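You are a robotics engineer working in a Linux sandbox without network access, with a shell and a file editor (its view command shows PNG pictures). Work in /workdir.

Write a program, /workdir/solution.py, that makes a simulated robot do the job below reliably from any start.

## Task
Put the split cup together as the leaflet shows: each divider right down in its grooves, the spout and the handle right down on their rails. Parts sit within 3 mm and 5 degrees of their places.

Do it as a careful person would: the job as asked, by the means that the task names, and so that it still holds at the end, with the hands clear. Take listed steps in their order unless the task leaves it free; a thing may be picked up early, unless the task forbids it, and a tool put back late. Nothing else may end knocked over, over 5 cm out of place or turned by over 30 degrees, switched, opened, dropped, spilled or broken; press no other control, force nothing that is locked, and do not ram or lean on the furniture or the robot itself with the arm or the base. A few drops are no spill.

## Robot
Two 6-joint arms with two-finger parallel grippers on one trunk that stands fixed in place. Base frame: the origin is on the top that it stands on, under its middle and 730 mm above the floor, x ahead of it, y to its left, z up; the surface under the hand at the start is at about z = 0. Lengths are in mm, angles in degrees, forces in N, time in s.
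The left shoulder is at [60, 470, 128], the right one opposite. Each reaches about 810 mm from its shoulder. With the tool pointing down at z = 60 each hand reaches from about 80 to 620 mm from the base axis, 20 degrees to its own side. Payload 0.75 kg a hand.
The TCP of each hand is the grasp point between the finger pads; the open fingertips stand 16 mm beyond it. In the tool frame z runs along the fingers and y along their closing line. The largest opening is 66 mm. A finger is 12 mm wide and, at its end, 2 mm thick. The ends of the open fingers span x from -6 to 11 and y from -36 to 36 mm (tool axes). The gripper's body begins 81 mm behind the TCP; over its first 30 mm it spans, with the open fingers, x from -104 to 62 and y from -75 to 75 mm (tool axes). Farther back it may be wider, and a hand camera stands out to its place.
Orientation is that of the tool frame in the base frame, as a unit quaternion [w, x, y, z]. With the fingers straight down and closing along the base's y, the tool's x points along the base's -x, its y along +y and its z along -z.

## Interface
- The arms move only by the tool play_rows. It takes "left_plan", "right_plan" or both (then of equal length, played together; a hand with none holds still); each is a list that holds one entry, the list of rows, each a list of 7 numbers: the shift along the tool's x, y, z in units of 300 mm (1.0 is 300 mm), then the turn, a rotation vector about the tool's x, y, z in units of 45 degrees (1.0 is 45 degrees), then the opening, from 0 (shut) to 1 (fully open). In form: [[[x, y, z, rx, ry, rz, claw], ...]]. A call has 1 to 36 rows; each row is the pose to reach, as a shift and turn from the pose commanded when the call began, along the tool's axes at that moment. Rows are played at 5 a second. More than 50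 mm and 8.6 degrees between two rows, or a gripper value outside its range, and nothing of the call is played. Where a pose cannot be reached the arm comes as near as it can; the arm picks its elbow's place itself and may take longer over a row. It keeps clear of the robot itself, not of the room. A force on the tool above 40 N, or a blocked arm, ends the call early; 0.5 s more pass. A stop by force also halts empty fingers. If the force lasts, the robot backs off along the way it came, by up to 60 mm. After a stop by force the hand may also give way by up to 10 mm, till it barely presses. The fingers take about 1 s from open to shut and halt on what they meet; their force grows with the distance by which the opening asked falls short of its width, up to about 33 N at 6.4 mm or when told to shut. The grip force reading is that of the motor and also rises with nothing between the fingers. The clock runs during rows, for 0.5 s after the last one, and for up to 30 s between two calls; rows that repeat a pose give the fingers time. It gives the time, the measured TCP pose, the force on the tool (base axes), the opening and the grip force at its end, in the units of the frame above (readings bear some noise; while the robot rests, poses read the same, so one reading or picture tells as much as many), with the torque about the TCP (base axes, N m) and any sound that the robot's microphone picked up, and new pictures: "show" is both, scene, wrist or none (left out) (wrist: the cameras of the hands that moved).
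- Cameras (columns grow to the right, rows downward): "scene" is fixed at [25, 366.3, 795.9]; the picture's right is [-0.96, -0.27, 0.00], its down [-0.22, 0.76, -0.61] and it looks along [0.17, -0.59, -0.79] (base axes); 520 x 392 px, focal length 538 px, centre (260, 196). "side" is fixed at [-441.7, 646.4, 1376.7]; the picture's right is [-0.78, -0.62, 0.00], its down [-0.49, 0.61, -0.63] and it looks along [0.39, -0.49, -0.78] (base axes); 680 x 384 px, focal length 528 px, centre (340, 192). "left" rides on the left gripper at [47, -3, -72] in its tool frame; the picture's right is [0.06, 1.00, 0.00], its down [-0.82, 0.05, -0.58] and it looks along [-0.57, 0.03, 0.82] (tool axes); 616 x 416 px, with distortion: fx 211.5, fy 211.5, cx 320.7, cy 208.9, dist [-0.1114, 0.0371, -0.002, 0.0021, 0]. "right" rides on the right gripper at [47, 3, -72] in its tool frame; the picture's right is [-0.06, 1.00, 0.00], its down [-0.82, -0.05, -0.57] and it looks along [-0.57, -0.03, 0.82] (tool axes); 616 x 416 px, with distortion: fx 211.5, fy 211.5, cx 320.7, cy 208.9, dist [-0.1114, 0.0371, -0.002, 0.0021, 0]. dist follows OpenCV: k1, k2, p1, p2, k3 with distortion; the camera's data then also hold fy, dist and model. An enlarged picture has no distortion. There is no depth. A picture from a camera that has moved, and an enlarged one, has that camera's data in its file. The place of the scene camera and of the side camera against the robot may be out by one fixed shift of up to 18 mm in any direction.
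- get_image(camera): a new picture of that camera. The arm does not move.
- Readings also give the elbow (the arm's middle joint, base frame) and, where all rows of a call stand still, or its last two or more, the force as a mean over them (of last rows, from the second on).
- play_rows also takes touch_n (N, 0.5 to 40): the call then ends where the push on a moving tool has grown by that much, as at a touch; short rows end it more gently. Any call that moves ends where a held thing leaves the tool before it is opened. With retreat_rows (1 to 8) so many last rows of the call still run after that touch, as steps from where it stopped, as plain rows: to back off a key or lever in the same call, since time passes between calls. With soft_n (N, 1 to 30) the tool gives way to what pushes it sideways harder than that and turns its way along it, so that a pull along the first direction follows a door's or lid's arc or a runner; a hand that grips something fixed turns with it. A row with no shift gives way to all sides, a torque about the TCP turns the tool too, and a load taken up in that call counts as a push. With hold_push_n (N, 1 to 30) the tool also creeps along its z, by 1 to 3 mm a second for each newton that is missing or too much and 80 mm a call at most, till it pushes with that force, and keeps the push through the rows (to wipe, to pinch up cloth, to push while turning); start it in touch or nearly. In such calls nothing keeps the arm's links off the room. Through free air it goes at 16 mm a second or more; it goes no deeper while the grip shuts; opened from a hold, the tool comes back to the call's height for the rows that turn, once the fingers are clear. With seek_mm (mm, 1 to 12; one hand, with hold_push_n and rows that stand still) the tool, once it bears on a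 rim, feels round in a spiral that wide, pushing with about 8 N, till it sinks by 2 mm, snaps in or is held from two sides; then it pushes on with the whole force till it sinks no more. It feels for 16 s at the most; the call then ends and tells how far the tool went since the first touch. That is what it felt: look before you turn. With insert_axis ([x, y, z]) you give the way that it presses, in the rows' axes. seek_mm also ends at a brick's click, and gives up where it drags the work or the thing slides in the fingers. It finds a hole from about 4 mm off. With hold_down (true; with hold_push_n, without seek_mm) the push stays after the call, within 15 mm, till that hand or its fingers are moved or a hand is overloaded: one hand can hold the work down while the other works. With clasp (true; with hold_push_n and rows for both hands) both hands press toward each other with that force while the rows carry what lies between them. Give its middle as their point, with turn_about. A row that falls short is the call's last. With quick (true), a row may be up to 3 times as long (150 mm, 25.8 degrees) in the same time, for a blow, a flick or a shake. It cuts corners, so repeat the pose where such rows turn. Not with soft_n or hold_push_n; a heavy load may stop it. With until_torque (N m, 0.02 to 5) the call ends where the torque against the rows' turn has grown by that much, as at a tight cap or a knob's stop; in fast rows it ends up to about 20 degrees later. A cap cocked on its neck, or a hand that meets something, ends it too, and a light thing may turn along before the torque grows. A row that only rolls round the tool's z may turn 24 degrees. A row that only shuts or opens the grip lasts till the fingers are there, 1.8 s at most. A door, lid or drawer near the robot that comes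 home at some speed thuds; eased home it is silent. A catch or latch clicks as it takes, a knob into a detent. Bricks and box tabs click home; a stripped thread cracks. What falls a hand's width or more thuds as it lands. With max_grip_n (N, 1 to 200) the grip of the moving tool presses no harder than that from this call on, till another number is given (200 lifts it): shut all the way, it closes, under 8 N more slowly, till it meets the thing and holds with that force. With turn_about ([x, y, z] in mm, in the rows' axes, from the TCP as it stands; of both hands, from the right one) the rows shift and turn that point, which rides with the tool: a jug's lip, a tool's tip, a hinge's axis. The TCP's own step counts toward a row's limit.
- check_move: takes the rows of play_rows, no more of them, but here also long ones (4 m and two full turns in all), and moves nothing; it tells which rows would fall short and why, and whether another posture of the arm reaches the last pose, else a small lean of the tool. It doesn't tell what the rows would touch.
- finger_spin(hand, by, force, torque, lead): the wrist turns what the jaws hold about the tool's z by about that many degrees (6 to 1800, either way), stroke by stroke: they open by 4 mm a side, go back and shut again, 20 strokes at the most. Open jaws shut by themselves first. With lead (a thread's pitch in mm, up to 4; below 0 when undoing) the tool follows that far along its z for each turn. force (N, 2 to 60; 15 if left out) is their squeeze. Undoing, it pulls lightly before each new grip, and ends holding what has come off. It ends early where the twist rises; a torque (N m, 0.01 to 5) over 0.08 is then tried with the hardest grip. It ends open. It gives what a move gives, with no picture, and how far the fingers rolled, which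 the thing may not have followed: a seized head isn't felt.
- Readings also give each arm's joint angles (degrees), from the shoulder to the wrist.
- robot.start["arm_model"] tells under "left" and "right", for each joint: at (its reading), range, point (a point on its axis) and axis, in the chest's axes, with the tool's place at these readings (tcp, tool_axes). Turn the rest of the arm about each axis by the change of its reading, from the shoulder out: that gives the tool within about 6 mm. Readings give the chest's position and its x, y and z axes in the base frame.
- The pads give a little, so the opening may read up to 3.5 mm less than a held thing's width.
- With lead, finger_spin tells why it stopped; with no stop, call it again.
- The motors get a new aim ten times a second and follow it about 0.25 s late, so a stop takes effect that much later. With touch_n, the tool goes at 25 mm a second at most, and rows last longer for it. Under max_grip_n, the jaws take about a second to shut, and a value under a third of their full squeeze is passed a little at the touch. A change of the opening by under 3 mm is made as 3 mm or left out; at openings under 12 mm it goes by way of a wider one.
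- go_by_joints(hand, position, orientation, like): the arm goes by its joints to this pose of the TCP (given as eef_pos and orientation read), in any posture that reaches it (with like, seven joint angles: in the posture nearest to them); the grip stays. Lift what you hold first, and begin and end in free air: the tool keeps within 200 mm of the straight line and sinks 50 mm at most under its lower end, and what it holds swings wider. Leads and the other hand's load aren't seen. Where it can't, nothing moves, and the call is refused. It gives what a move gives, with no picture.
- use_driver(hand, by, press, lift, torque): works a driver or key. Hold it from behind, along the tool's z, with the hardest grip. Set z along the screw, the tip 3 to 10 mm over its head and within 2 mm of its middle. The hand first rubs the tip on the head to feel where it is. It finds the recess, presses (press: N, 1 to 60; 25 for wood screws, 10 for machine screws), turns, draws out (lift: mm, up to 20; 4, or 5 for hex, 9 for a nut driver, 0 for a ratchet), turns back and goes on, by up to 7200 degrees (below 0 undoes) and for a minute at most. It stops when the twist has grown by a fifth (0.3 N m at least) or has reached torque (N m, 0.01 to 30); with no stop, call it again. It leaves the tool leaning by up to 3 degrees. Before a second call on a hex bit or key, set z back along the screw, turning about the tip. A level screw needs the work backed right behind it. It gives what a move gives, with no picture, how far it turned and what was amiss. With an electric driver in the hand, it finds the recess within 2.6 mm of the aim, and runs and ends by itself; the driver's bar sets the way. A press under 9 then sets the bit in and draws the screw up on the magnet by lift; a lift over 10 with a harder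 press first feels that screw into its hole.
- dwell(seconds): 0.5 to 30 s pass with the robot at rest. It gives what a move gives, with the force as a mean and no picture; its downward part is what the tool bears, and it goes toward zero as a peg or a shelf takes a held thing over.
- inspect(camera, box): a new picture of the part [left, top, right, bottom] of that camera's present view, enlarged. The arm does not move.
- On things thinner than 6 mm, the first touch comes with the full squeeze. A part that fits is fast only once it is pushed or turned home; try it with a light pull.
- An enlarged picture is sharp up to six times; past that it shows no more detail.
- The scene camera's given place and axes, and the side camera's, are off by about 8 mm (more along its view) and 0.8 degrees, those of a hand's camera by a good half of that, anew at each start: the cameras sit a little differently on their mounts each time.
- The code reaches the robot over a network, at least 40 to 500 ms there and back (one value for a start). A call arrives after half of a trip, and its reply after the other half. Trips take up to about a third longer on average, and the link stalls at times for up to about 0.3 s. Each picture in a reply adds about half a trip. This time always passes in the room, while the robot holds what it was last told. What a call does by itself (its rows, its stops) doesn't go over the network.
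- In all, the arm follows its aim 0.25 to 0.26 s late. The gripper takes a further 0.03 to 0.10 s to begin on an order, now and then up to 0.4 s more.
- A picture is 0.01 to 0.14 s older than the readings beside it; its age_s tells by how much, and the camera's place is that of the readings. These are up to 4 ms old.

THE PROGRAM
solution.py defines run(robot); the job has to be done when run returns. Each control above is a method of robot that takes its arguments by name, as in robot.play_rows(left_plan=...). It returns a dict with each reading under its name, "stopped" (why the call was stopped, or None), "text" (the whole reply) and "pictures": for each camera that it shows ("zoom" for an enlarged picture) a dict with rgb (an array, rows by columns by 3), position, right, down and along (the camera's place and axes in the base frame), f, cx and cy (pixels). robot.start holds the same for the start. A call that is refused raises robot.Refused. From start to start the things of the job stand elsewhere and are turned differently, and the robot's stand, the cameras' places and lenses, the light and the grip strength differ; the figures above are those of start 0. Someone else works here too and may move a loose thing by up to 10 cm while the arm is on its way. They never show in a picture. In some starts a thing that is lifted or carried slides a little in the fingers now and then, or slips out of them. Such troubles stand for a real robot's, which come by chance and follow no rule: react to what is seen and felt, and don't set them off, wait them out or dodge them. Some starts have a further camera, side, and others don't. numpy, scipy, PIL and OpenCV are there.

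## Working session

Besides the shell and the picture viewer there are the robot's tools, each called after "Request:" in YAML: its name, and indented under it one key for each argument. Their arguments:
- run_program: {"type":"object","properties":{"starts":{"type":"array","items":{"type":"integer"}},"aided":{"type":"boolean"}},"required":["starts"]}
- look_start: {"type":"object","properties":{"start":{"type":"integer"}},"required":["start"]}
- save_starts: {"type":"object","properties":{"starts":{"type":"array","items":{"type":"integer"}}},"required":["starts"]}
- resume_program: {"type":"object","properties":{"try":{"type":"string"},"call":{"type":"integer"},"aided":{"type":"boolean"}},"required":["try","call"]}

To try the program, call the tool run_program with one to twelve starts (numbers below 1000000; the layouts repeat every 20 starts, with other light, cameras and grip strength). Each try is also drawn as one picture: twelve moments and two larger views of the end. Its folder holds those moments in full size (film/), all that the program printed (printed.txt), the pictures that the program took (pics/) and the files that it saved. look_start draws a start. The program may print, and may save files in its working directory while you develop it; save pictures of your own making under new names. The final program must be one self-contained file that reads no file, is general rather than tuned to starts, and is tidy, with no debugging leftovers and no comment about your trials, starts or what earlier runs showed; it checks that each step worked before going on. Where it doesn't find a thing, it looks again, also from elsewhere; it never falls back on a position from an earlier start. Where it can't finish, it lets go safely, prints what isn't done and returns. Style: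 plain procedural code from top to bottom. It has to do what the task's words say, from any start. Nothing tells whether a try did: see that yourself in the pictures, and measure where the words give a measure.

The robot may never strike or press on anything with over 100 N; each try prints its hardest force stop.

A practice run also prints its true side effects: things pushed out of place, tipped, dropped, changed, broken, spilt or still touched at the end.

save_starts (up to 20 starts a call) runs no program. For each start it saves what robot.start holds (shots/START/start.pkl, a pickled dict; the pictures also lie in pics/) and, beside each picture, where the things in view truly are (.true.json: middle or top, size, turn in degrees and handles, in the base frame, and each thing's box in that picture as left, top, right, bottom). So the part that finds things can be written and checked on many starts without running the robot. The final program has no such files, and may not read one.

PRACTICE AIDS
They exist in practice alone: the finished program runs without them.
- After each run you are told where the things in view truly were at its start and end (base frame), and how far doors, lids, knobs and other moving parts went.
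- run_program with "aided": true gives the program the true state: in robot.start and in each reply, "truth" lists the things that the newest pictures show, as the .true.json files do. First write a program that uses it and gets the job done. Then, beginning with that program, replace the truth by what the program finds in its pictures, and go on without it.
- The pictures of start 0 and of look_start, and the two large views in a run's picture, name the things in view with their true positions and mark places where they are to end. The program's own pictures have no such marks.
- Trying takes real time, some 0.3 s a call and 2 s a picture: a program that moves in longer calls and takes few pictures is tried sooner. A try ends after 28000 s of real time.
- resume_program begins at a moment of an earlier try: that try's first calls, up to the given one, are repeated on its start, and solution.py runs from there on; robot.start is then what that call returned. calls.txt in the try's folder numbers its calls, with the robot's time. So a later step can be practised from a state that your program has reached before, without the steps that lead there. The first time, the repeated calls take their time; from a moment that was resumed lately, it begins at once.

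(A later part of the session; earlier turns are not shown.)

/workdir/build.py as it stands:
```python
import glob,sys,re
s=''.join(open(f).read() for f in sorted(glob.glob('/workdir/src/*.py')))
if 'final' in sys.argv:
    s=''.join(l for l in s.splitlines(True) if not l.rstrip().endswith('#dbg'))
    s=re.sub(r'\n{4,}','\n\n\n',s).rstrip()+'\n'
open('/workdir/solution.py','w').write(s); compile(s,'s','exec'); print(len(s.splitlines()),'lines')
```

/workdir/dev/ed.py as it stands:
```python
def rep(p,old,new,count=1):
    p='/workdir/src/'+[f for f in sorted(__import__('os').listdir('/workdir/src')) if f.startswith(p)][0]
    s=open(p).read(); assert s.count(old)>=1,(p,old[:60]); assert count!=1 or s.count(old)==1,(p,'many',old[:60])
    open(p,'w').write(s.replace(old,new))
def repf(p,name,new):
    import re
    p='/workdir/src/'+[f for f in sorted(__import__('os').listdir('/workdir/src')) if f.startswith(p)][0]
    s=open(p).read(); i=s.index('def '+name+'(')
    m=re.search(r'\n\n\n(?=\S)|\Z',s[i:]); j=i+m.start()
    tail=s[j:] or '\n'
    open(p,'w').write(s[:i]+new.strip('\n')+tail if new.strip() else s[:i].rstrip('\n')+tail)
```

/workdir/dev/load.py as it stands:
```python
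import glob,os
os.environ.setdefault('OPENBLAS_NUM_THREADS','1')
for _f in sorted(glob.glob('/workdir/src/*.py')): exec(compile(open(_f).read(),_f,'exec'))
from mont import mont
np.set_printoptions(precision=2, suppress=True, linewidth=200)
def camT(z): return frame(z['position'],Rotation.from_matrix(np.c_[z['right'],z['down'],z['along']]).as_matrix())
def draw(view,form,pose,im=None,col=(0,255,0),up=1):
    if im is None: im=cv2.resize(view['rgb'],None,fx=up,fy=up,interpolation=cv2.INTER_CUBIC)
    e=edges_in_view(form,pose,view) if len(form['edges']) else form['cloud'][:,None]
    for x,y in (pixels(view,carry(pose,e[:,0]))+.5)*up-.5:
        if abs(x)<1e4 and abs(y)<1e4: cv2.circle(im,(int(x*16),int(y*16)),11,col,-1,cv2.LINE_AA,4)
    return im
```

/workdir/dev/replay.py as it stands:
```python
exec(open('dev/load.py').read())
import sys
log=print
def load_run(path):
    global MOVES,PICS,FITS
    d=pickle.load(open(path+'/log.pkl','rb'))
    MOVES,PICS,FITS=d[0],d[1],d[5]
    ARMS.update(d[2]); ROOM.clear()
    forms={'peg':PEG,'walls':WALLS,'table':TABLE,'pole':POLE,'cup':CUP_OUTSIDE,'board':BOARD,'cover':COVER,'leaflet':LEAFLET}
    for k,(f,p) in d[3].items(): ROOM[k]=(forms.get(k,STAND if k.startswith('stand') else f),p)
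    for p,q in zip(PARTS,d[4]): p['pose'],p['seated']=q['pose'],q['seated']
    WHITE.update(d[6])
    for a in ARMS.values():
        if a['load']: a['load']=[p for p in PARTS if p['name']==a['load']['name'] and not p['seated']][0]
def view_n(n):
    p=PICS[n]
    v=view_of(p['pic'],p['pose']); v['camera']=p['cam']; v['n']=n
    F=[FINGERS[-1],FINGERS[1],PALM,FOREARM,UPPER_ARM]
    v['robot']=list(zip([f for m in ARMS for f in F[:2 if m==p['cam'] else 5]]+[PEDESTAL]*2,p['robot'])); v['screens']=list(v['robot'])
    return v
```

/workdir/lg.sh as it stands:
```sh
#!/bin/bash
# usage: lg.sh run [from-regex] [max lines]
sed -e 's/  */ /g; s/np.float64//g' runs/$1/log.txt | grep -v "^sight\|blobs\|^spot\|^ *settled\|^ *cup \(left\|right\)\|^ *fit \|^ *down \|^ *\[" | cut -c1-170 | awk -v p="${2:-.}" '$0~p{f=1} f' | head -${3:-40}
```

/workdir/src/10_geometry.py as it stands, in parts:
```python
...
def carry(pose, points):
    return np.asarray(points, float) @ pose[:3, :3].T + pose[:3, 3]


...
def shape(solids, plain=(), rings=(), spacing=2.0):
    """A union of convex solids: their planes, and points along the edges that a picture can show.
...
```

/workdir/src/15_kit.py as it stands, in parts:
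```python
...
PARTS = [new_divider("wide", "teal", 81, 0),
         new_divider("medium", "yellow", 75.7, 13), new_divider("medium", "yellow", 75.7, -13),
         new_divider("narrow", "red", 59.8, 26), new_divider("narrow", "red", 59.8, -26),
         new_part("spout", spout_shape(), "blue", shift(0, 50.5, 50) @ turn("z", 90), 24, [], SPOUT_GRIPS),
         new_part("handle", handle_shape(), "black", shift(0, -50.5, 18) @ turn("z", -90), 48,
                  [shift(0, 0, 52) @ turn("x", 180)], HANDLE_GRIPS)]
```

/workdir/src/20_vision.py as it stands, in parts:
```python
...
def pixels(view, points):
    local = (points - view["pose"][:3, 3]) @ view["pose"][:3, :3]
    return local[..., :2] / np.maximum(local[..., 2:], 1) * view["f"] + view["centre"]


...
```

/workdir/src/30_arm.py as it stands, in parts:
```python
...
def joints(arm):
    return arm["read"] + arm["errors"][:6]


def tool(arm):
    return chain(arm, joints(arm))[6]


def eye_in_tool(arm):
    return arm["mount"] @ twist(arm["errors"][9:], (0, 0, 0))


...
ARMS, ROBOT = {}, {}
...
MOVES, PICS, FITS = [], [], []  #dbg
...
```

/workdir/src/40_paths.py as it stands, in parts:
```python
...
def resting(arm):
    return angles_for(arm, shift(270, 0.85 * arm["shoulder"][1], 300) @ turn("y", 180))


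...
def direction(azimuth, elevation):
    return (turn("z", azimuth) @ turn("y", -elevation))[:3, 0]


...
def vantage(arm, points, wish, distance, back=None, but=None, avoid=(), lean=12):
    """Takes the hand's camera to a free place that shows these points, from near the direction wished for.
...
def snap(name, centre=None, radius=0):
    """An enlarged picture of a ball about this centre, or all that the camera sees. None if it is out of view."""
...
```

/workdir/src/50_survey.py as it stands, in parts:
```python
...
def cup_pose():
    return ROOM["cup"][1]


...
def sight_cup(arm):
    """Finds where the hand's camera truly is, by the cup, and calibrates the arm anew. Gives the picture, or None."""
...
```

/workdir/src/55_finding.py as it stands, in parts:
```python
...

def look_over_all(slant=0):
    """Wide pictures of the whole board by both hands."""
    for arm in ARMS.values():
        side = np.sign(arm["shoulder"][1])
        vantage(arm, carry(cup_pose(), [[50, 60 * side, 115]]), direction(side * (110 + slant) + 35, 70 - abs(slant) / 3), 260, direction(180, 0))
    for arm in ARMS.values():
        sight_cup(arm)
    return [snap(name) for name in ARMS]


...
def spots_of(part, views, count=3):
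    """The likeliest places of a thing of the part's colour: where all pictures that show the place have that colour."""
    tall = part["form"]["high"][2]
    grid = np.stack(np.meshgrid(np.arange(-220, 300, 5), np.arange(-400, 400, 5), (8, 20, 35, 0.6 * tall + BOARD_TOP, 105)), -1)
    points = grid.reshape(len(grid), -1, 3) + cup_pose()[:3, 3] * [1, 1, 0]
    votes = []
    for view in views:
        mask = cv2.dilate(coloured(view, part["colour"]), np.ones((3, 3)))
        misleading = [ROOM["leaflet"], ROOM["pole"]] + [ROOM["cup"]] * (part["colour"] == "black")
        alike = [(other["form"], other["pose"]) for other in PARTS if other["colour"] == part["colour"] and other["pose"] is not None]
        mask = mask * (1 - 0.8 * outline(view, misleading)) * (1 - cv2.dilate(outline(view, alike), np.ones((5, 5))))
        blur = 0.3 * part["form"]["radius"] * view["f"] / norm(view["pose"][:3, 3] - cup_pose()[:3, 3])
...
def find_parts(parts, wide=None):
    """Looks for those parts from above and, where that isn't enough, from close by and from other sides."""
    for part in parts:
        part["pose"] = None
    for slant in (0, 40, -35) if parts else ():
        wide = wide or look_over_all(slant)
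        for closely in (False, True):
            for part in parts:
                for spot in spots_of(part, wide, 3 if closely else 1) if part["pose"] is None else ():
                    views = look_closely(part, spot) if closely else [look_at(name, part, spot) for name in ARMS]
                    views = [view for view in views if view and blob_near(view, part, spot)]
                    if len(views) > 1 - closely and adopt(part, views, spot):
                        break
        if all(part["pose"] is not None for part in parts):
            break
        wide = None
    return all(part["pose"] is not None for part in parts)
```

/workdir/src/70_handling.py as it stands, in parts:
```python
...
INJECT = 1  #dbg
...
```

Request:
run_program:
  starts: [48,50,53,57]
  aided: true

```text
start 48: the program ran to its end; ended at 2054 s after 928 calls; force stops 0; side effects: none; picture: runs/019_start48/film.png
truly, at the start (base frame, mm): narrow divider middle [220.0, -235.0, 58.0], turned -90.0 degrees; medium divider middle [366.0, 110.0, 58.0], turned -90.0 degrees; wide divider middle [220.0, 35.0, 58.0], turned -90.0 degrees; medium divider middle [296.0, -310.0, 58.0], turned -90.0 degrees; narrow divider middle [295.0, 110.0, 58.0], turned -90.0 degrees; cup handle middle [452.0, -165.0, 10.0], turned 88.0 degrees; pouring spout middle [408.0, 9.0, 31.0], turned -2.0 degrees; split cup middle [270.0, -100.0, 51.0], turned -90.0 degrees; cup parts board middle [290.0, -100.0, 18.0], turned -90.0 degrees; split cup leaflet middle [574.0, -29.0, 133.0], turned -88.0 degrees
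truly, at the end (base frame, mm): narrow divider middle [295.0, -99.0, 62.0], turned -90.0 degrees; medium divider middle [282.0, -99.0, 62.0], turned -90.0 degrees; wide divider middle [269.0, -99.0, 62.0], turned -90.0 degrees; medium divider middle [256.0, -99.0, 62.0], turned -90.0 degrees; narrow divider middle [243.0, -99.0, 62.0], turned 90.0 degrees; cup handle middle [269.0, -167.0, 55.0], turned -90.0 degrees; pouring spout middle [269.0, -42.0, 81.0], turned 90.0 degrees; purple poured coaster middle [265.0, 445.0, 4.0], turned -86.0 degrees; yellow poured coaster middle [425.0, 435.0, 4.0], turned -97.0 degrees; orange poured coaster middle [275.0, -640.0, 4.0], turned -93.0 degrees; split cup middle [269.0, -99.0, 51.0], turned -90.0 degrees; blue poured coaster middle [435.0, -650.0, 4.0], turned -84.0 degrees; cup parts board middle [290.0, -100.0, 18.0], turned -90.0 degrees
The cup is put together.

start 50: the program ran to its end; ended at 1789 s after 803 calls; force stops 0; side effects: none; picture: runs/019_start50/film.png
truly, at the start (base frame, mm): narrow divider middle [270.0, -235.0, 58.0], turned -90.0 degrees; medium divider middle [416.0, 110.0, 58.0], turned -90.0 degrees; wide divider middle [270.0, 35.0, 58.0], turned -90.0 degrees; medium divider middle [346.0, -310.0, 58.0], turned -90.0 degrees; narrow divider middle [345.0, 110.0, 58.0], turned -90.0 degrees; cup handle middle [433.0, -204.0, 37.0], turned -61.0 degrees; pouring spout middle [489.0, -21.0, 11.0], turned 67.0 degrees; split cup middle [320.0, -100.0, 51.0], turned -90.0 degrees; cup parts board middle [340.0, -100.0, 18.0], turned -90.0 degrees; split cup leaflet middle [609.0, -158.0, 133.0], turned -88.0 degrees; purple poured coaster middle [315.0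, 445.0, 4.0], turned -86.0 degrees; yellow poured coaster middle [475.0, 435.0, 4.0], turned -97.0 degrees
truly, at the end (base frame, mm): narrow divider middle [294.0, -101.0, 62.0], turned -90.0 degrees; medium divider middle [307.0, -100.0, 62.0], turned -90.0 degrees; wide divider middle [320.0, -101.0, 62.0], turned -90.0 degrees; medium divider middle [333.0, -101.0, 62.0], turned 90.0 degrees; narrow divider middle [346.0, -100.0, 62.0], turned 90.0 degrees; cup handle middle [433.0, -204.0, 37.0], turned -61.0 degrees; pouring spout middle [118.0, 79.0, 8.0], turned 82.0 degrees; purple poured coaster middle [315.0, 445.0, 4.0], turned -86.0 degrees; yellow poured coaster middle [475.0, 435.0, 4.0], turned -97.0 degrees; orange poured coaster middle [325.0, -640.0, 4.0], turned -93.0 degrees; split cup middle [320.0, -101.0, 51.0], turned -90.0 degrees; cup parts board middle [340.0, -100.0, 18.0], turned -90.0 degrees; blue poured coaster middle [485.0, -650.0, 4.0], turned -84.0 degrees
Not done, as the spout couldn't be fitted. Still out: spout, handle.

start 53: the program ran to its end; ended at 1802 s after 860 calls; force stops 0; side effects: none; picture: runs/019_start53/film.png
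truly, at the start (base frame, mm): narrow divider middle [220.0, -135.0, 58.0], turned -90.0 degrees; medium divider middle [366.0, 210.0, 58.0], turned -90.0 degrees; wide divider middle [220.0, 135.0, 58.0], turned -90.0 degrees; medium divider middle [296.0, -210.0, 58.0], turned -90.0 degrees; narrow divider middle [295.0, 210.0, 58.0], turned -90.0 degrees; cup handle middle [374.0, -38.0, 37.0], turned -12.0 degrees; pouring spout middle [396.0, 114.0, 31.0], turned -88.0 degrees; split cup middle [270.0, 0.0, 51.0], turned -90.0 degrees; cup parts board middle [290.0, 0.0, 18.0], turned -90.0 degrees; split cup leaflet middle [553.0, -54.0, 133.0], turned -92.0 degrees
truly, at the end (base frame, mm): narrow divider middle [296.0, 0.0, 62.0], turned -90.0 degrees; medium divider middle [282.0, 0.0, 62.0], turned -90.0 degrees; wide divider middle [269.0, 0.0, 62.0], turned 90.0 degrees; medium divider middle [256.0, 0.0, 62.0], turned 90.0 degrees; narrow divider middle [244.0, 0.0, 62.0], turned 89.0 degrees; cup handle middle [269.0, -67.0, 55.0], turned -90.0 degrees; pouring spout middle [269.0, 58.0, 81.0], turned 90.0 degrees; orange poured coaster middle [275.0, -540.0, 4.0], turned -93.0 degrees; purple poured coaster middle [265.0, 545.0, 4.0], turned -86.0 degrees; yellow poured coaster middle [425.0, 535.0, 4.0], turned -97.0 degrees; blue poured coaster middle [435.0, -550.0, 4.0], turned -84.0 degrees
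The cup is put together.

start 57: the program ran to its end; ended at 1664 s after 750 calls; force stops 0; side effects: none; picture: runs/019_start57/film.png
truly, at the start (base frame, mm): narrow divider middle [220.0, -85.0, 58.0], turned -90.0 degrees; medium divider middle [366.0, 260.0, 58.0], turned -90.0 degrees; wide divider middle [220.0, 185.0, 58.0], turned -90.0 degrees; medium divider middle [296.0, -160.0, 58.0], turned -90.0 degrees; narrow divider middle [295.0, 260.0, 58.0], turned -90.0 degrees; cup handle middle [396.0, -68.0, 37.0], turned 23.0 degrees; pouring spout middle [362.0, 106.0, 31.0], turned 37.0 degrees; blue poured coaster middle [435.0, -500.0, 4.0], turned -84.0 degrees; orange poured coaster middle [275.0, -490.0, 4.0], turned -93.0 degrees; red poured coaster middle [595.0, -485.0, 4.0], turned -95.0 degrees; yellow poured coaster middle [425.0, 585.0, 4.0], turned -97.0 degrees; purple poured coaster middle [265.0, 595.0, 4.0], turned -86.0 degrees; split cup middle [270.0, 50.0, 51.0], turned -90.0 degrees; cup parts board middle [290.0, 50.0, 18.0], turned -90.0 degrees; green poured coaster middle [585.0, 600.0, 4.0], turned -88.0 degrees
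truly, at the end (base frame, mm): narrow divider middle [296.0, 51.0, 62.0], turned -90.0 degrees; medium divider middle [283.0, 51.0, 62.0], turned -90.0 degrees; wide divider middle [270.0, 50.0, 62.0], turned -90.0 degrees; medium divider middle [257.0, 50.0, 62.0], turned -90.0 degrees; narrow divider middle [244.0, 50.0, 62.0], turned -90.0 degrees; cup handle middle [270.0, -17.0, 55.0], turned -90.0 degrees; pouring spout middle [269.0, 108.0, 81.0], turned 90.0 degrees; orange poured coaster middle [275.0, -490.0, 4.0], turned -93.0 degrees; purple poured coaster middle [265.0, 595.0, 4.0], turned -86.0 degrees; blue poured coaster middle [435.0, -500.0, 4.0], turned -84.0 degrees; yellow poured coaster middle [425.0, 585.0, 4.0], turned -97.0 degrees; split cup middle [270.0, 51.0, 51.0], turned -90.0 degrees
The cup is put together.
```

```bash
cd /workdir && ./lg.sh 019_start50 "INJECT spout" 30; grep -n "^spot spout" runs/019_start50/log.txt | tail -12 | sed -e 's/  */ /g'
```

```text
INJECT spout [ -2.08 69.41 151.08]
nothing in the fingers 0.0
found handle [173, 174] 0.84 [ 441.44 -204.67 38.17] -61.4 [ 0. 0. -1.] 12.5
sits spout 0.0 [ 4.79 -8.89 -18.65 -17.6 6.22 -3.22]
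sits spout 0 [0. 0. 0. 0. 0. 0.]
sits spout 0.0 [ 6.55 2.55 2.98 19.91 16.98 3.81]
sits spout 0 [0. 0. 0. 0. 0. 0.]
END the spout couldn't be fitted ['spout', 'handle']
493:spot spout [ 557.47 -171.55 105. ] 0.04
498:spot spout [ 402.47 -456.55 105. ] 0.18
499:spot spout [ 402.47 -456.55 105. ] 0.18
502:spot spout [ 452.47 -426.55 105. ] 0.06
503:spot spout [ 452.47 -426.55 105. ] 0.06
506:spot spout [ 447.47 -461.55 105. ] 0.15
507:spot spout [ 447.47 -461.55 105. ] 0.15
510:spot spout [ 402.47 -461.55 105. ] 0.18
511:spot spout [ 402.47 -461.55 105. ] 0.18
514:spot spout [ 452.47 -426.55 105. ] 0.04
515:spot spout [ 452.47 -426.55 105. ] 0.04
516:spot spout [572.47 -46.55 105. ] 0.03
```

```bash
cd /workdir && cat > dev/t2.py <<'E'
exec(open('dev/replay.py').read())
from PIL import Image
load_run('runs/019_start50')
ims=[]
for n in range(165,len(PICS)):
    p=PICS[n]
    if p['pic']['rgb'].shape[:2]!=PICS[173]['pic']['rgb'].shape[:2] or p['pic']['f']<400:
        v=view_n(n); s=pixels(v,np.array([[118,79,8.]]))[0]
        print(n,p['cam'],p['pic']['rgb'].shape,round(p['pic']['f']),s)
        if p['pic']['f']<300:
            im=v['rgb'].copy(); cv2.circle(im,tuple(int(a) for a in s),20,(255,0,0),2)
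            ims.append(Image.fromarray(im).resize((462,312)))
W=Image.new('RGB',(462*3,312*2))
for i,im in enumerate(ims[:6]): W.paste(im,(462*(i//2),312*(i%2)))
W.save('v/f019.png')
E
python dev/t2.py | head -30; cat src/50_survey.py; cat src/40_paths.py
```

```text
169 left (417, 616, 3) 195 [ 524.11 -270.13]
170 right (417, 616, 3) 195 [435.28 -62.4 ]
181 left (417, 616, 3) 195 [ 720.67 -365.78]
182 right (417, 616, 3) 195 [ 429.4  -128.51]
187 left (417, 616, 3) 195 [ 604.87 -166.99]
188 right (417, 616, 3) 195 [404.52 -43.66]
195 left (417, 616, 3) 195 [ 590.74 -183.95]
196 right (417, 616, 3) 195 [403.23 -43.02]
203 left (417, 616, 3) 195 [ 724.77 -370.38]
204 right (417, 616, 3) 195 [ 429.09 -133.56]
209 left (417, 616, 3) 195 [ 598.06 -162.4 ]
210 right (417, 616, 3) 195 [404.04 -44.48]


# ---------------------------------------------------------------- the cup, and the arms' calibration

RIM = CUP["edges"][CUP["edges"][:, 0, 2] > 79.5]
WHITE = {}
SLIDE = np.array([1, 1, 0, 0, 0, 1]) + 1e-3


def cup_pose():
    return ROOM["cup"][1]


def peaks(poses, scores, count, apart):
    """The best few poses that lie apart from each other."""
    best = []
    while len(best) < count and scores.max() > -np.inf:
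        best.append(poses[scores.argmax()])
        scores = np.where(norm(poses[:, :3, 3] - best[-1][:3, 3], axis=1) < apart, -np.inf, scores)
    return best


def cup_places(view):
    """Where the picture shows a bright ring of the rim's size."""
    poses = np.array([shift(x, y, BOARD_TOP) for x in range(90, 480, 4) for y in range(-300, 300, 4)])
    ring = RIM[::10, 0] * [1, 1, 0]
    ring = unit(ring[norm(ring, axis=1) > 42])
    inner, rim, outer = (read_map(view["tone"], pixels(view, poses[:, None, :3, 3] + radius * ring + 80 * UP)).mean(2)
                         for radius in (35, 42.5, 50))
    scores = (np.clip(rim - inner, -0.3, 0.2) + np.clip(rim - outer, -0.3, 0.2)).mean(1)
    return peaks(poses, scores, 3, 40)


def fit_cup(view, guesses, doubt, turns, blurs=(12, 6, 3)):
    """The rim first, then the turn of the grooves."""
    pose = fit(CUP, guesses, [view], doubt, blurs, tries=3, lead=RIM)[0]
    return max((refine(CUP, pose @ turn("z", angle), [view], doubt, (8, 6, 5, 4, 3, 3)) for angle in turns),
               key=lambda result: result[1])


def find_cup():
    """The cup's pose by the fixed cameras or, where they don't show it, by a hand's; None if it isn't seen."""
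    for name in sorted(ROBOT["is"].start["pictures"], key=lambda name: name in ARMS):
        if name in ARMS:
            vantage(ARMS[name], MIDDLE[None], direction(np.sign(ARMS[name]["shoulder"][1]) * 120, 70), 290, direction(180, 0))
        for place in cup_places(snap(name)):
            view = snap(name, carry(place, (0, 0, 45)), 90)
            if view:
                pose, share = fit_cup(view, scatter(place, 5 * SLIDE, place[:3, 3], 500), 10 * SLIDE, range(0, 360, 6))
                log("cup", name, pose[:3, 3], heading(pose), share)  #dbg
                if share > 0.45:
                    return shift(*pose[:2, 3], BOARD_TOP) @ turn("z", heading(pose))
        if name in ARMS:
            park(ARMS[name])
    return None


def whiteness(view, cup):
    """The colour of the cup's rim in this picture."""
    ring = unit(RIM[:, 0] * [1, 1, 0]) * 42.5 + 80 * UP
    return np.median(read_map(view["rgb"], pixels(view, carry(cup, ring))[None])[0], 0)


def sight_cup(arm):
    """Finds where the hand's camera truly is, by the cup, and calibrates the arm anew. Gives the picture, or None."""
    cup, known, doubt = cup_pose(), len(arm["sightings"]), [20, 20, 20, 6, 6, 6]
    pose = cup
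    if not known:
        view = snap(arm["name"], carry(cup, (0, 0, 55)), 125)
        guesses = scatter(cup, [15, 15, 8, 4, 4, 4], view["pose"][:3, 3], 5000)
        rim = carry(fit(CUP, guesses, [view], doubt, blurs=(10, 5, 3), tries=3, lead=RIM)[0], 80 * UP)
        pose = frame(rim - 80 * UP, cup[:3, :3])
    view = snap(arm["name"], carry(pose, (0, 0, 55)), 80)
    if view is None:
        return None
    guesses = scatter(pose, [6, 6, 6, 3, 3, 1], carry(pose, 80 * UP), 3000)
    pose, share = fit_cup(view, guesses, doubt, range(-18, 19, 2) if known < 3 else range(-6, 7, 3))
    seen = cup @ inv(pose) @ view["pose"]
    log("sight", arm["name"], view["n"], round(share, 2), offset(view["pose"], seen))  #dbg
    if share < 0.76:
        return None
    WHITE[arm["name"]] = whiteness(view, pose)
    view["pose"] = seen
    arm["sightings"].append((arm["read"], seen))
    calibrate(arm)
    return view


def calibrate_on_cup(arm):
    """Looks at the cup from several sides and with several turns of the wrist. Gives the pictures that served."""
    side, views = np.sign(arm["shoulder"][1]), []
    rim = carry(cup_pose(), RIM[::24, 0] + UP)
    for azimuth, elevation, back in ((110, 55, 180), (90, 45, 90), (55, 55, 0), (90, 80, -45), (145, 55, 225), (100, 70, 130),
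                                     (70, 65, 180), (130, 70, 45), (100, 55, -90)):
        if len(views) < 6 and vantage(arm, rim, direction(side * azimuth, elevation), 200 if views else 230,
                                      direction(side * back, 0)):
            views += filter(None, [sight_cup(arm)])
    log("errors", arm["errors"])  #dbg
    return views


def place_cup(pose):
    """Enters the cup, its board and the walls. Till the leaflet is found, the hands stay out of the space behind the board."""
    ROOM.update(cup=(CUP_OUTSIDE, pose), board=(BOARD, pose), peg=(PEG, pose), cover=(COVER, pose),
                leaflet=(BEHIND, frame(pose[:3, 3])), walls=(WALLS, frame(pose[:3, 3])))


def move_cup(motion, views):
    """Corrects the cup's place, and with it the places of the cameras that saw it."""
    place_cup(motion @ cup_pose())
    for view in views:
        view["pose"] = motion @ view["pose"]
    for arm in ARMS.values():
        arm["sightings"] = [(read, motion @ seen) for read, seen in arm["sightings"]]
        if arm["sightings"]:
            calibrate(arm)


COVER = shape([box(-110, 200, -290, 290, -20, COVER_TOP - BOARD_TOP)], spacing=30)
BEHIND = shape([slab(150, 400, -400, 400, 0) + slab(290, 400, -400, 400, 270)], spacing=30)
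MIDDLE = np.array([260.0, 0, 80])


# ---------------------------------------------------------------- keeping clear, and looking

COVER_TOP = 110
ROOM = {"table": (TABLE, np.eye(4)), "pole": (POLE, np.eye(4)),
        "walls": (WALLS, shift(170, 50, 0))}                # as near as the stand lets them be, till the cup is found


def fingers(pose, opening):
    return [(FINGERS[side], pose @ shift(0, side * opening / 2, 0)) for side in (-1, 1)]


def body(arm, angles, opening=None):
    """The arm's shapes at these angles: fingers, palm, links and what it holds."""
    frames = chain(arm, angles)
    load = [(arm["load"]["form"], frames[6] @ arm["grasp"])] if arm["load"] else []
    return (fingers(frames[6], arm["width"] if opening is None else opening)
            + [(PALM, frames[6]), (FOREARM, frames[2]), (UPPER_ARM, frames[1])] + load)


def other_arm(arm):
    return ARMS["left" if arm["name"] == "right" else "right"]


def lying_about(but=None):
    return [(part["form"], part["pose"]) for part in PARTS if part["pose"] is not None and part is not but]


def obstacles(arm):
    """What an arm on its way keeps clear of; the cover lies over all that stands on the board."""
    return ([ROOM[name] for name in ("table", "pole", "walls", "cover", "leaflet") if name in ROOM]
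            + [piece for piece in lying_about() if carry(piece[1], piece[0]["cloud"])[:, 2].max() > COVER_TOP]
            + body(other_arm(arm), joints(other_arm(arm))))


def margin(arm):
    return 15 if len(arm["sightings"]) > 2 else 30


def route(arm, goal):
    """The shortest clear way to these joint angles by a few raised or turned postures, as a list of stops, or None."""
    things, start = obstacles(arm), joints(arm)
    least = min([margin(arm)] + [clearance(body(arm, angles), things) - 1 for angles in (start, goal)])
    raised = [angles - [0, lift, 0, 0, 0, 0] for angles in (start, goal, (start + goal) / 2) for lift in (10, 25, 45)]
    turned = [np.r_[start[:3], goal[3:]] - [0, 10, 0, 0, 0, 0], np.r_[goal[:3], start[3:]] - [0, 10, 0, 0, 0, 0]]
    stops = [start, goal] + [angles for angles in raised + turned if angles[1] > LOW[1]] + [resting(arm)]
    free = {}

    def clear(i, j):
        if (i, j) not in free:
            count = 3 + int((abs(stops[j] - stops[i]) * [10, 10, 8, 4, 5, 2]).sum() / 35)
            free[i, j] = all(clearance(body(arm, angles), things, least + 1) > least
                             for angles in np.linspace(stops[i], stops[j], count)[1:])
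        return free[i, j]

    ways = [(0, *between, 1) for count in range(4) for between in itertools.permutations(range(2, len(stops)), count)]
    for way in sorted(ways, key=lambda way: sum(abs(stops[i] - stops[j]).max() + 10 for i, j in zip(way, way[1:]))):
        if all(clear(i, j) for i, j in zip(way, way[1:])):
            return [stops[i] for i in way]
    return None


def travel(arm, goal):
    """Goes to these joint angles through free air. The miss at the end shows how far the kept order has drifted from the real one."""
    start, stops = tool(arm), None if goal is None else route(arm, goal)
    if stops is None or not follow(arm, [angles for a, b in zip(stops, stops[1:]) for angles in swing(arm, a, b)], rest=2):
        return False
    miss = offset(tool(arm), chain(arm, goal)[6])
    if norm(offset(start, tool(arm))[:3]) > 40:
        drifted = norm(miss[:3]) > 6 or norm(miss[3:]) > 1.1
        if drifted: log("  drifted", miss)  #dbg
        arm["order"] = arm["order"] - (1 if drifted else 0.15) * (goal - joints(arm))
    return True


def resting(arm):
    return angles_for(arm, shift(270, 0.85 * arm["shoulder"][1], 300) @ turn("y", 180))


def park(arm):
    return abs(joints(arm) - resting(arm)).max() < 3 or travel(arm, resting(arm))


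def direction(azimuth, elevation):
    return (turn("z", azimuth) @ turn("y", -elevation))[:3, 0]


OUTLOOKS = np.array([turn("z", azimuth) @ turn("y", -90 - elevation) @ turn("z", roll)
                     for elevation in range(15, 86, 10) for azimuth in range(0, 360, 15) for roll in range(0, 360, 30)])


def vantage(arm, points, wish, distance, back=None, but=None, avoid=(), lean=12):
    """Takes the hand's camera to a free place that shows these points, from near the direction wished for.

    back: the way wished for the picture's top. but: a part that doesn't count as being in the way of the view.
    """
    target, offers = points.mean(0), []
    if arm["opening"] < 66:
        set_fingers(arm, 66)
    to_tool = turn("y", lean) @ shift(*-arm["mount"][:3, 3])
    for outlook in OUTLOOKS[-OUTLOOKS[:, :3, 2] @ wish > 0.35]:
        eye = target - distance * outlook[:3, 2]
        angles = reach(arm, frame(eye, outlook[:3, :3]) @ to_tool)
        if angles is not None:
            effort = 0.06 * abs(angles - joints(arm)).max() + (0 if back is None else 25 * norm(outlook[:3, 0] - back))
            offers.append((np.degrees(np.arccos(min(-outlook[:3, 2] @ wish, 1))) + effort, eye, angles))
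    things, tried = obstacles(arm) + list(avoid), []
    screens = [ROOM[name] for name in ("cup", "pole") if name in ROOM] + lying_about(but)
    screens += body(other_arm(arm), joints(other_arm(arm)))[:5]
    while len(tried) < 5:
        fair = []
        for cost, eye, angles in sorted(offers, key=lambda offer: offer[0]):
            if len(fair) >= 60 or fair and cost > min(offer[0] for offer in fair) + 5:
                break
            if all(abs(angles - other).max() > 40 for other in tried) and clearance(body(arm, angles), things) > margin(arm) + 5:
                fair.append((cost + 90 * hidden(screens, eye, points).mean(), angles))
        if not fair:
            break
        tried.append(min(fair, key=lambda offer: offer[0])[1])
        if travel(arm, tried[-1]):
            return True
    return False


def snap(name, centre=None, radius=0):
    """An enlarged picture of a ball about this centre, or all that the camera sees. None if it is out of view."""
    lens = ROBOT["is"].start["pictures"][name]
    pose = tool(ARMS[name]) @ eye_in_tool(ARMS[name]) if name in ARMS else camera_pose(lens)
    middle = half = np.array(lens["rgb"].shape[1::-1]) / 2
    if centre is not None:
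        local = carry(inv(pose), centre)
        rays = (local[:2] + radius * np.array([[1, 0], [-1, 0], [0, 1], [0, -1]])) / max(local[2], 1)
        square, (k1, k2) = (rays ** 2).sum(1, keepdims=True), lens.get("dist", [0, 0])[:2]
        spots = rays * (1 + k1 * square + k2 * square ** 2) * lens["f"] + [lens["cx"], lens["cy"]]
        if (abs(spots.mean(0) - middle) > half).any():
            return None
        half = half * np.clip((np.ptp(spots, axis=0) / half / 2).max(), 1 / 6, 1)
        middle = np.clip((spots.min(0) + spots.max(0)) / 2, half, 2 * middle - half)
    reply = ROBOT["is"].inspect(camera=name, box=np.r_[middle - half, middle + half].tolist())
    view = view_of(reply["pictures"]["zoom"], pose)
    view["camera"] = name
    view["robot"] = [piece for arm in ARMS.values() for piece in body(arm, joints(arm))[:2 if arm["name"] == name else 5]]
    view["robot"] += [(PEDESTAL, frame(arm["shoulder"])) for arm in ARMS.values()]
    view["screens"] = list(view["robot"])
    PICS.append(dict(pic=reply["pictures"]["zoom"], pose=pose, cam=name, truth=reply.get("truth"), tag=ROBOT.get("tag"), robot=[p for _, p in view["robot"]], arms={n: dict(read=a["read"], q=joints(a), tool=tool(a), width=a["width"], errors=a["errors"]) for n, a in ARMS.items()}))  #dbg
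    view["n"] = len(PICS) - 1  #dbg
    return view
```

View /workdir/v/f019.png

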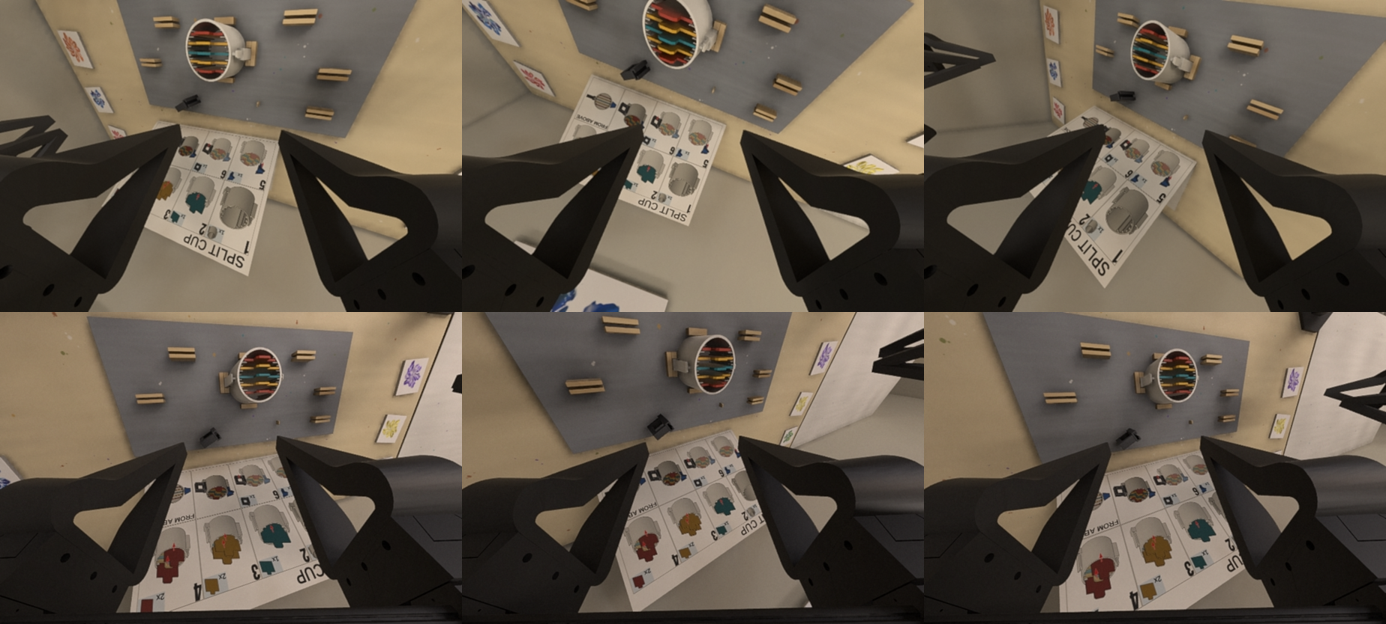

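```bash
cd /workdir
cat > dev/e_1.py <<'E'
exec(open('dev/ed.py').read())
repf('55','look_over_all','''def look_over_all(slant=0, ahead=50):
    """Wide pictures of the whole board by both hands, aimed so far ahead of the cup."""
    for arm in ARMS.values():
        side = np.sign(arm["shoulder"][1])
        aim = cup_pose()[:3, 3] + [ahead, 60 * side, 115]
        vantage(arm, aim[None], direction(side * (110 + slant) + 35, 70 - abs(slant) / 3), 260, direction(180, 0))
    for arm in ARMS.values():
        sight_cup(arm)
    return [snap(name) for name in ARMS]
''')
rep('55','''    for slant in (0, 40, -35) if parts else ():
        wide = wide or look_over_all(slant)''','''    for slant, ahead in ((0, 50), (40, 50), (-15, -90), (-35, 50)) if parts else ():
        wide = wide or look_over_all(slant, ahead)''')
rep('55','np.arange(-220, 300, 5)','np.arange(-300, 300, 5)')
E
python dev/e_1.py && python build.py && cat > dev/t4.py <<'E'
exec(open('dev/replay.py').read())
# which table area do the search rounds show, for the extreme cup places
for run in ('019_start50','019_start57','015_start2','015_start7','015_start11'):
    load_run('runs/'+run); print(run,cup_pose()[:3,3])
    for p in PARTS: p['pose']=None
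    import types
    def travel(arm,goal):
        arm['read']=goal-arm['errors'][:6] if False else arm['read']+(goal-joints(arm)); return True
    def set_fingers(arm,o): arm['opening']=arm['width']=o
    for arm in ARMS.values(): arm['load']=None; travel(arm,resting(arm))
    for slant,ahead in ((0,50),(-15,-90)):
        out=[]
        for arm in ARMS.values():
            side=np.sign(arm['shoulder'][1]); aim=cup_pose()[:3,3]+[ahead,60*side,115]
            ok=vantage(arm,aim[None],direction(side*(110+slant)+35,70-abs(slant)/3),260,direction(180,0))
            eye=tool(arm)@eye_in_tool(arm)
            G=np.array([[x,y,5.] for x in range(0,400,40) for y in cup_pose()[1,3]+np.array([-300,-150,0,150,300])])
            L=carry(inv(eye),G); u=L[:,:2]/L[:,2:]*195
            seen=(L[:,2]>0)&(abs(u[:,0])<300)&(u[:,1]>-200)&(u[:,1]<-30)
            out.append(seen.reshape(-1,5)); print(' ',slant,arm['name'],ok,eye[:3,3].round(),end='')
        both=out[0]*1+out[1]*1
        print('\n   x=0..360:',' '.join(''.join(map(str,r)) for r in both))
E
python dev/t4.py 2>&1 | cut -c1-200
```

```text
1916 lines
019_start50 [ 327.47 -101.55   11.  ]
  0 left True [299.  40. 362.]  0 right True [ 377. -227.  386.]
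   x=0..360: 00000 00000 00000 00000 00000 00001 11122 11222 12222 22222
  -15 left True [183.  58. 362.]  -15 right True [ 293. -256.  371.]
   x=0..360: 00011 01111 11111 22221 22222 22222 22222 12222 11121 11100
019_start57 [275.1   48.28  11.  ]
  0 left True [271. 138. 368.]  0 right True [ 328. -120.  361.]
   x=0..360: 00000 00000 00000 00000 00011 01111 22222 22222 22222 22222
  -15 left True [134. 197. 354.]  -15 right True [ 243. -105.  360.]
   x=0..360: 01111 11111 22222 22222 22222 22222 12222 11111 11100 10000
015_start2 [262.74 -52.71  11.  ]
  0 left True [219.  61. 363.]  0 right True [ 208. -218.  343.]
   x=0..360: 00000 00000 00000 00001 00011 11011 11211 11221 12221 12221
  -15 left True [118. 101. 363.]  -15 right True [ 175. -222.  365.]
   x=0..360: 00011 12111 22222 22222 22222 22222 12222 11121 11001 10000
015_start7 [317.04   1.5   11.  ]
  0 left True [222.  98. 341.]  0 right True [219. -97. 339.]
   x=0..360: 00000 00000 00000 00000 00000 00000 10001 11011 11211 12221
  -15 left True [171. 155. 364.]  -15 right True [ 190. -117.  379.]
   x=0..360: 00000 00000 00001 22222 22222 22222 22222 22222 12221 11111
015_start11 [163.71  51.22  11.  ]
  0 left True [156. 144. 374.]  0 right True [200. -69. 369.]
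   x=0..360: 00001 00011 00111 12222 22222 22222 22222 22222 22210 21000
  -15 left True [ 19. 205. 359.]  -15 right True [130. -99. 353.]
   x=0..360: 22222 22222 22222 12222 11121 11100 10000 00000 00000 00000
```

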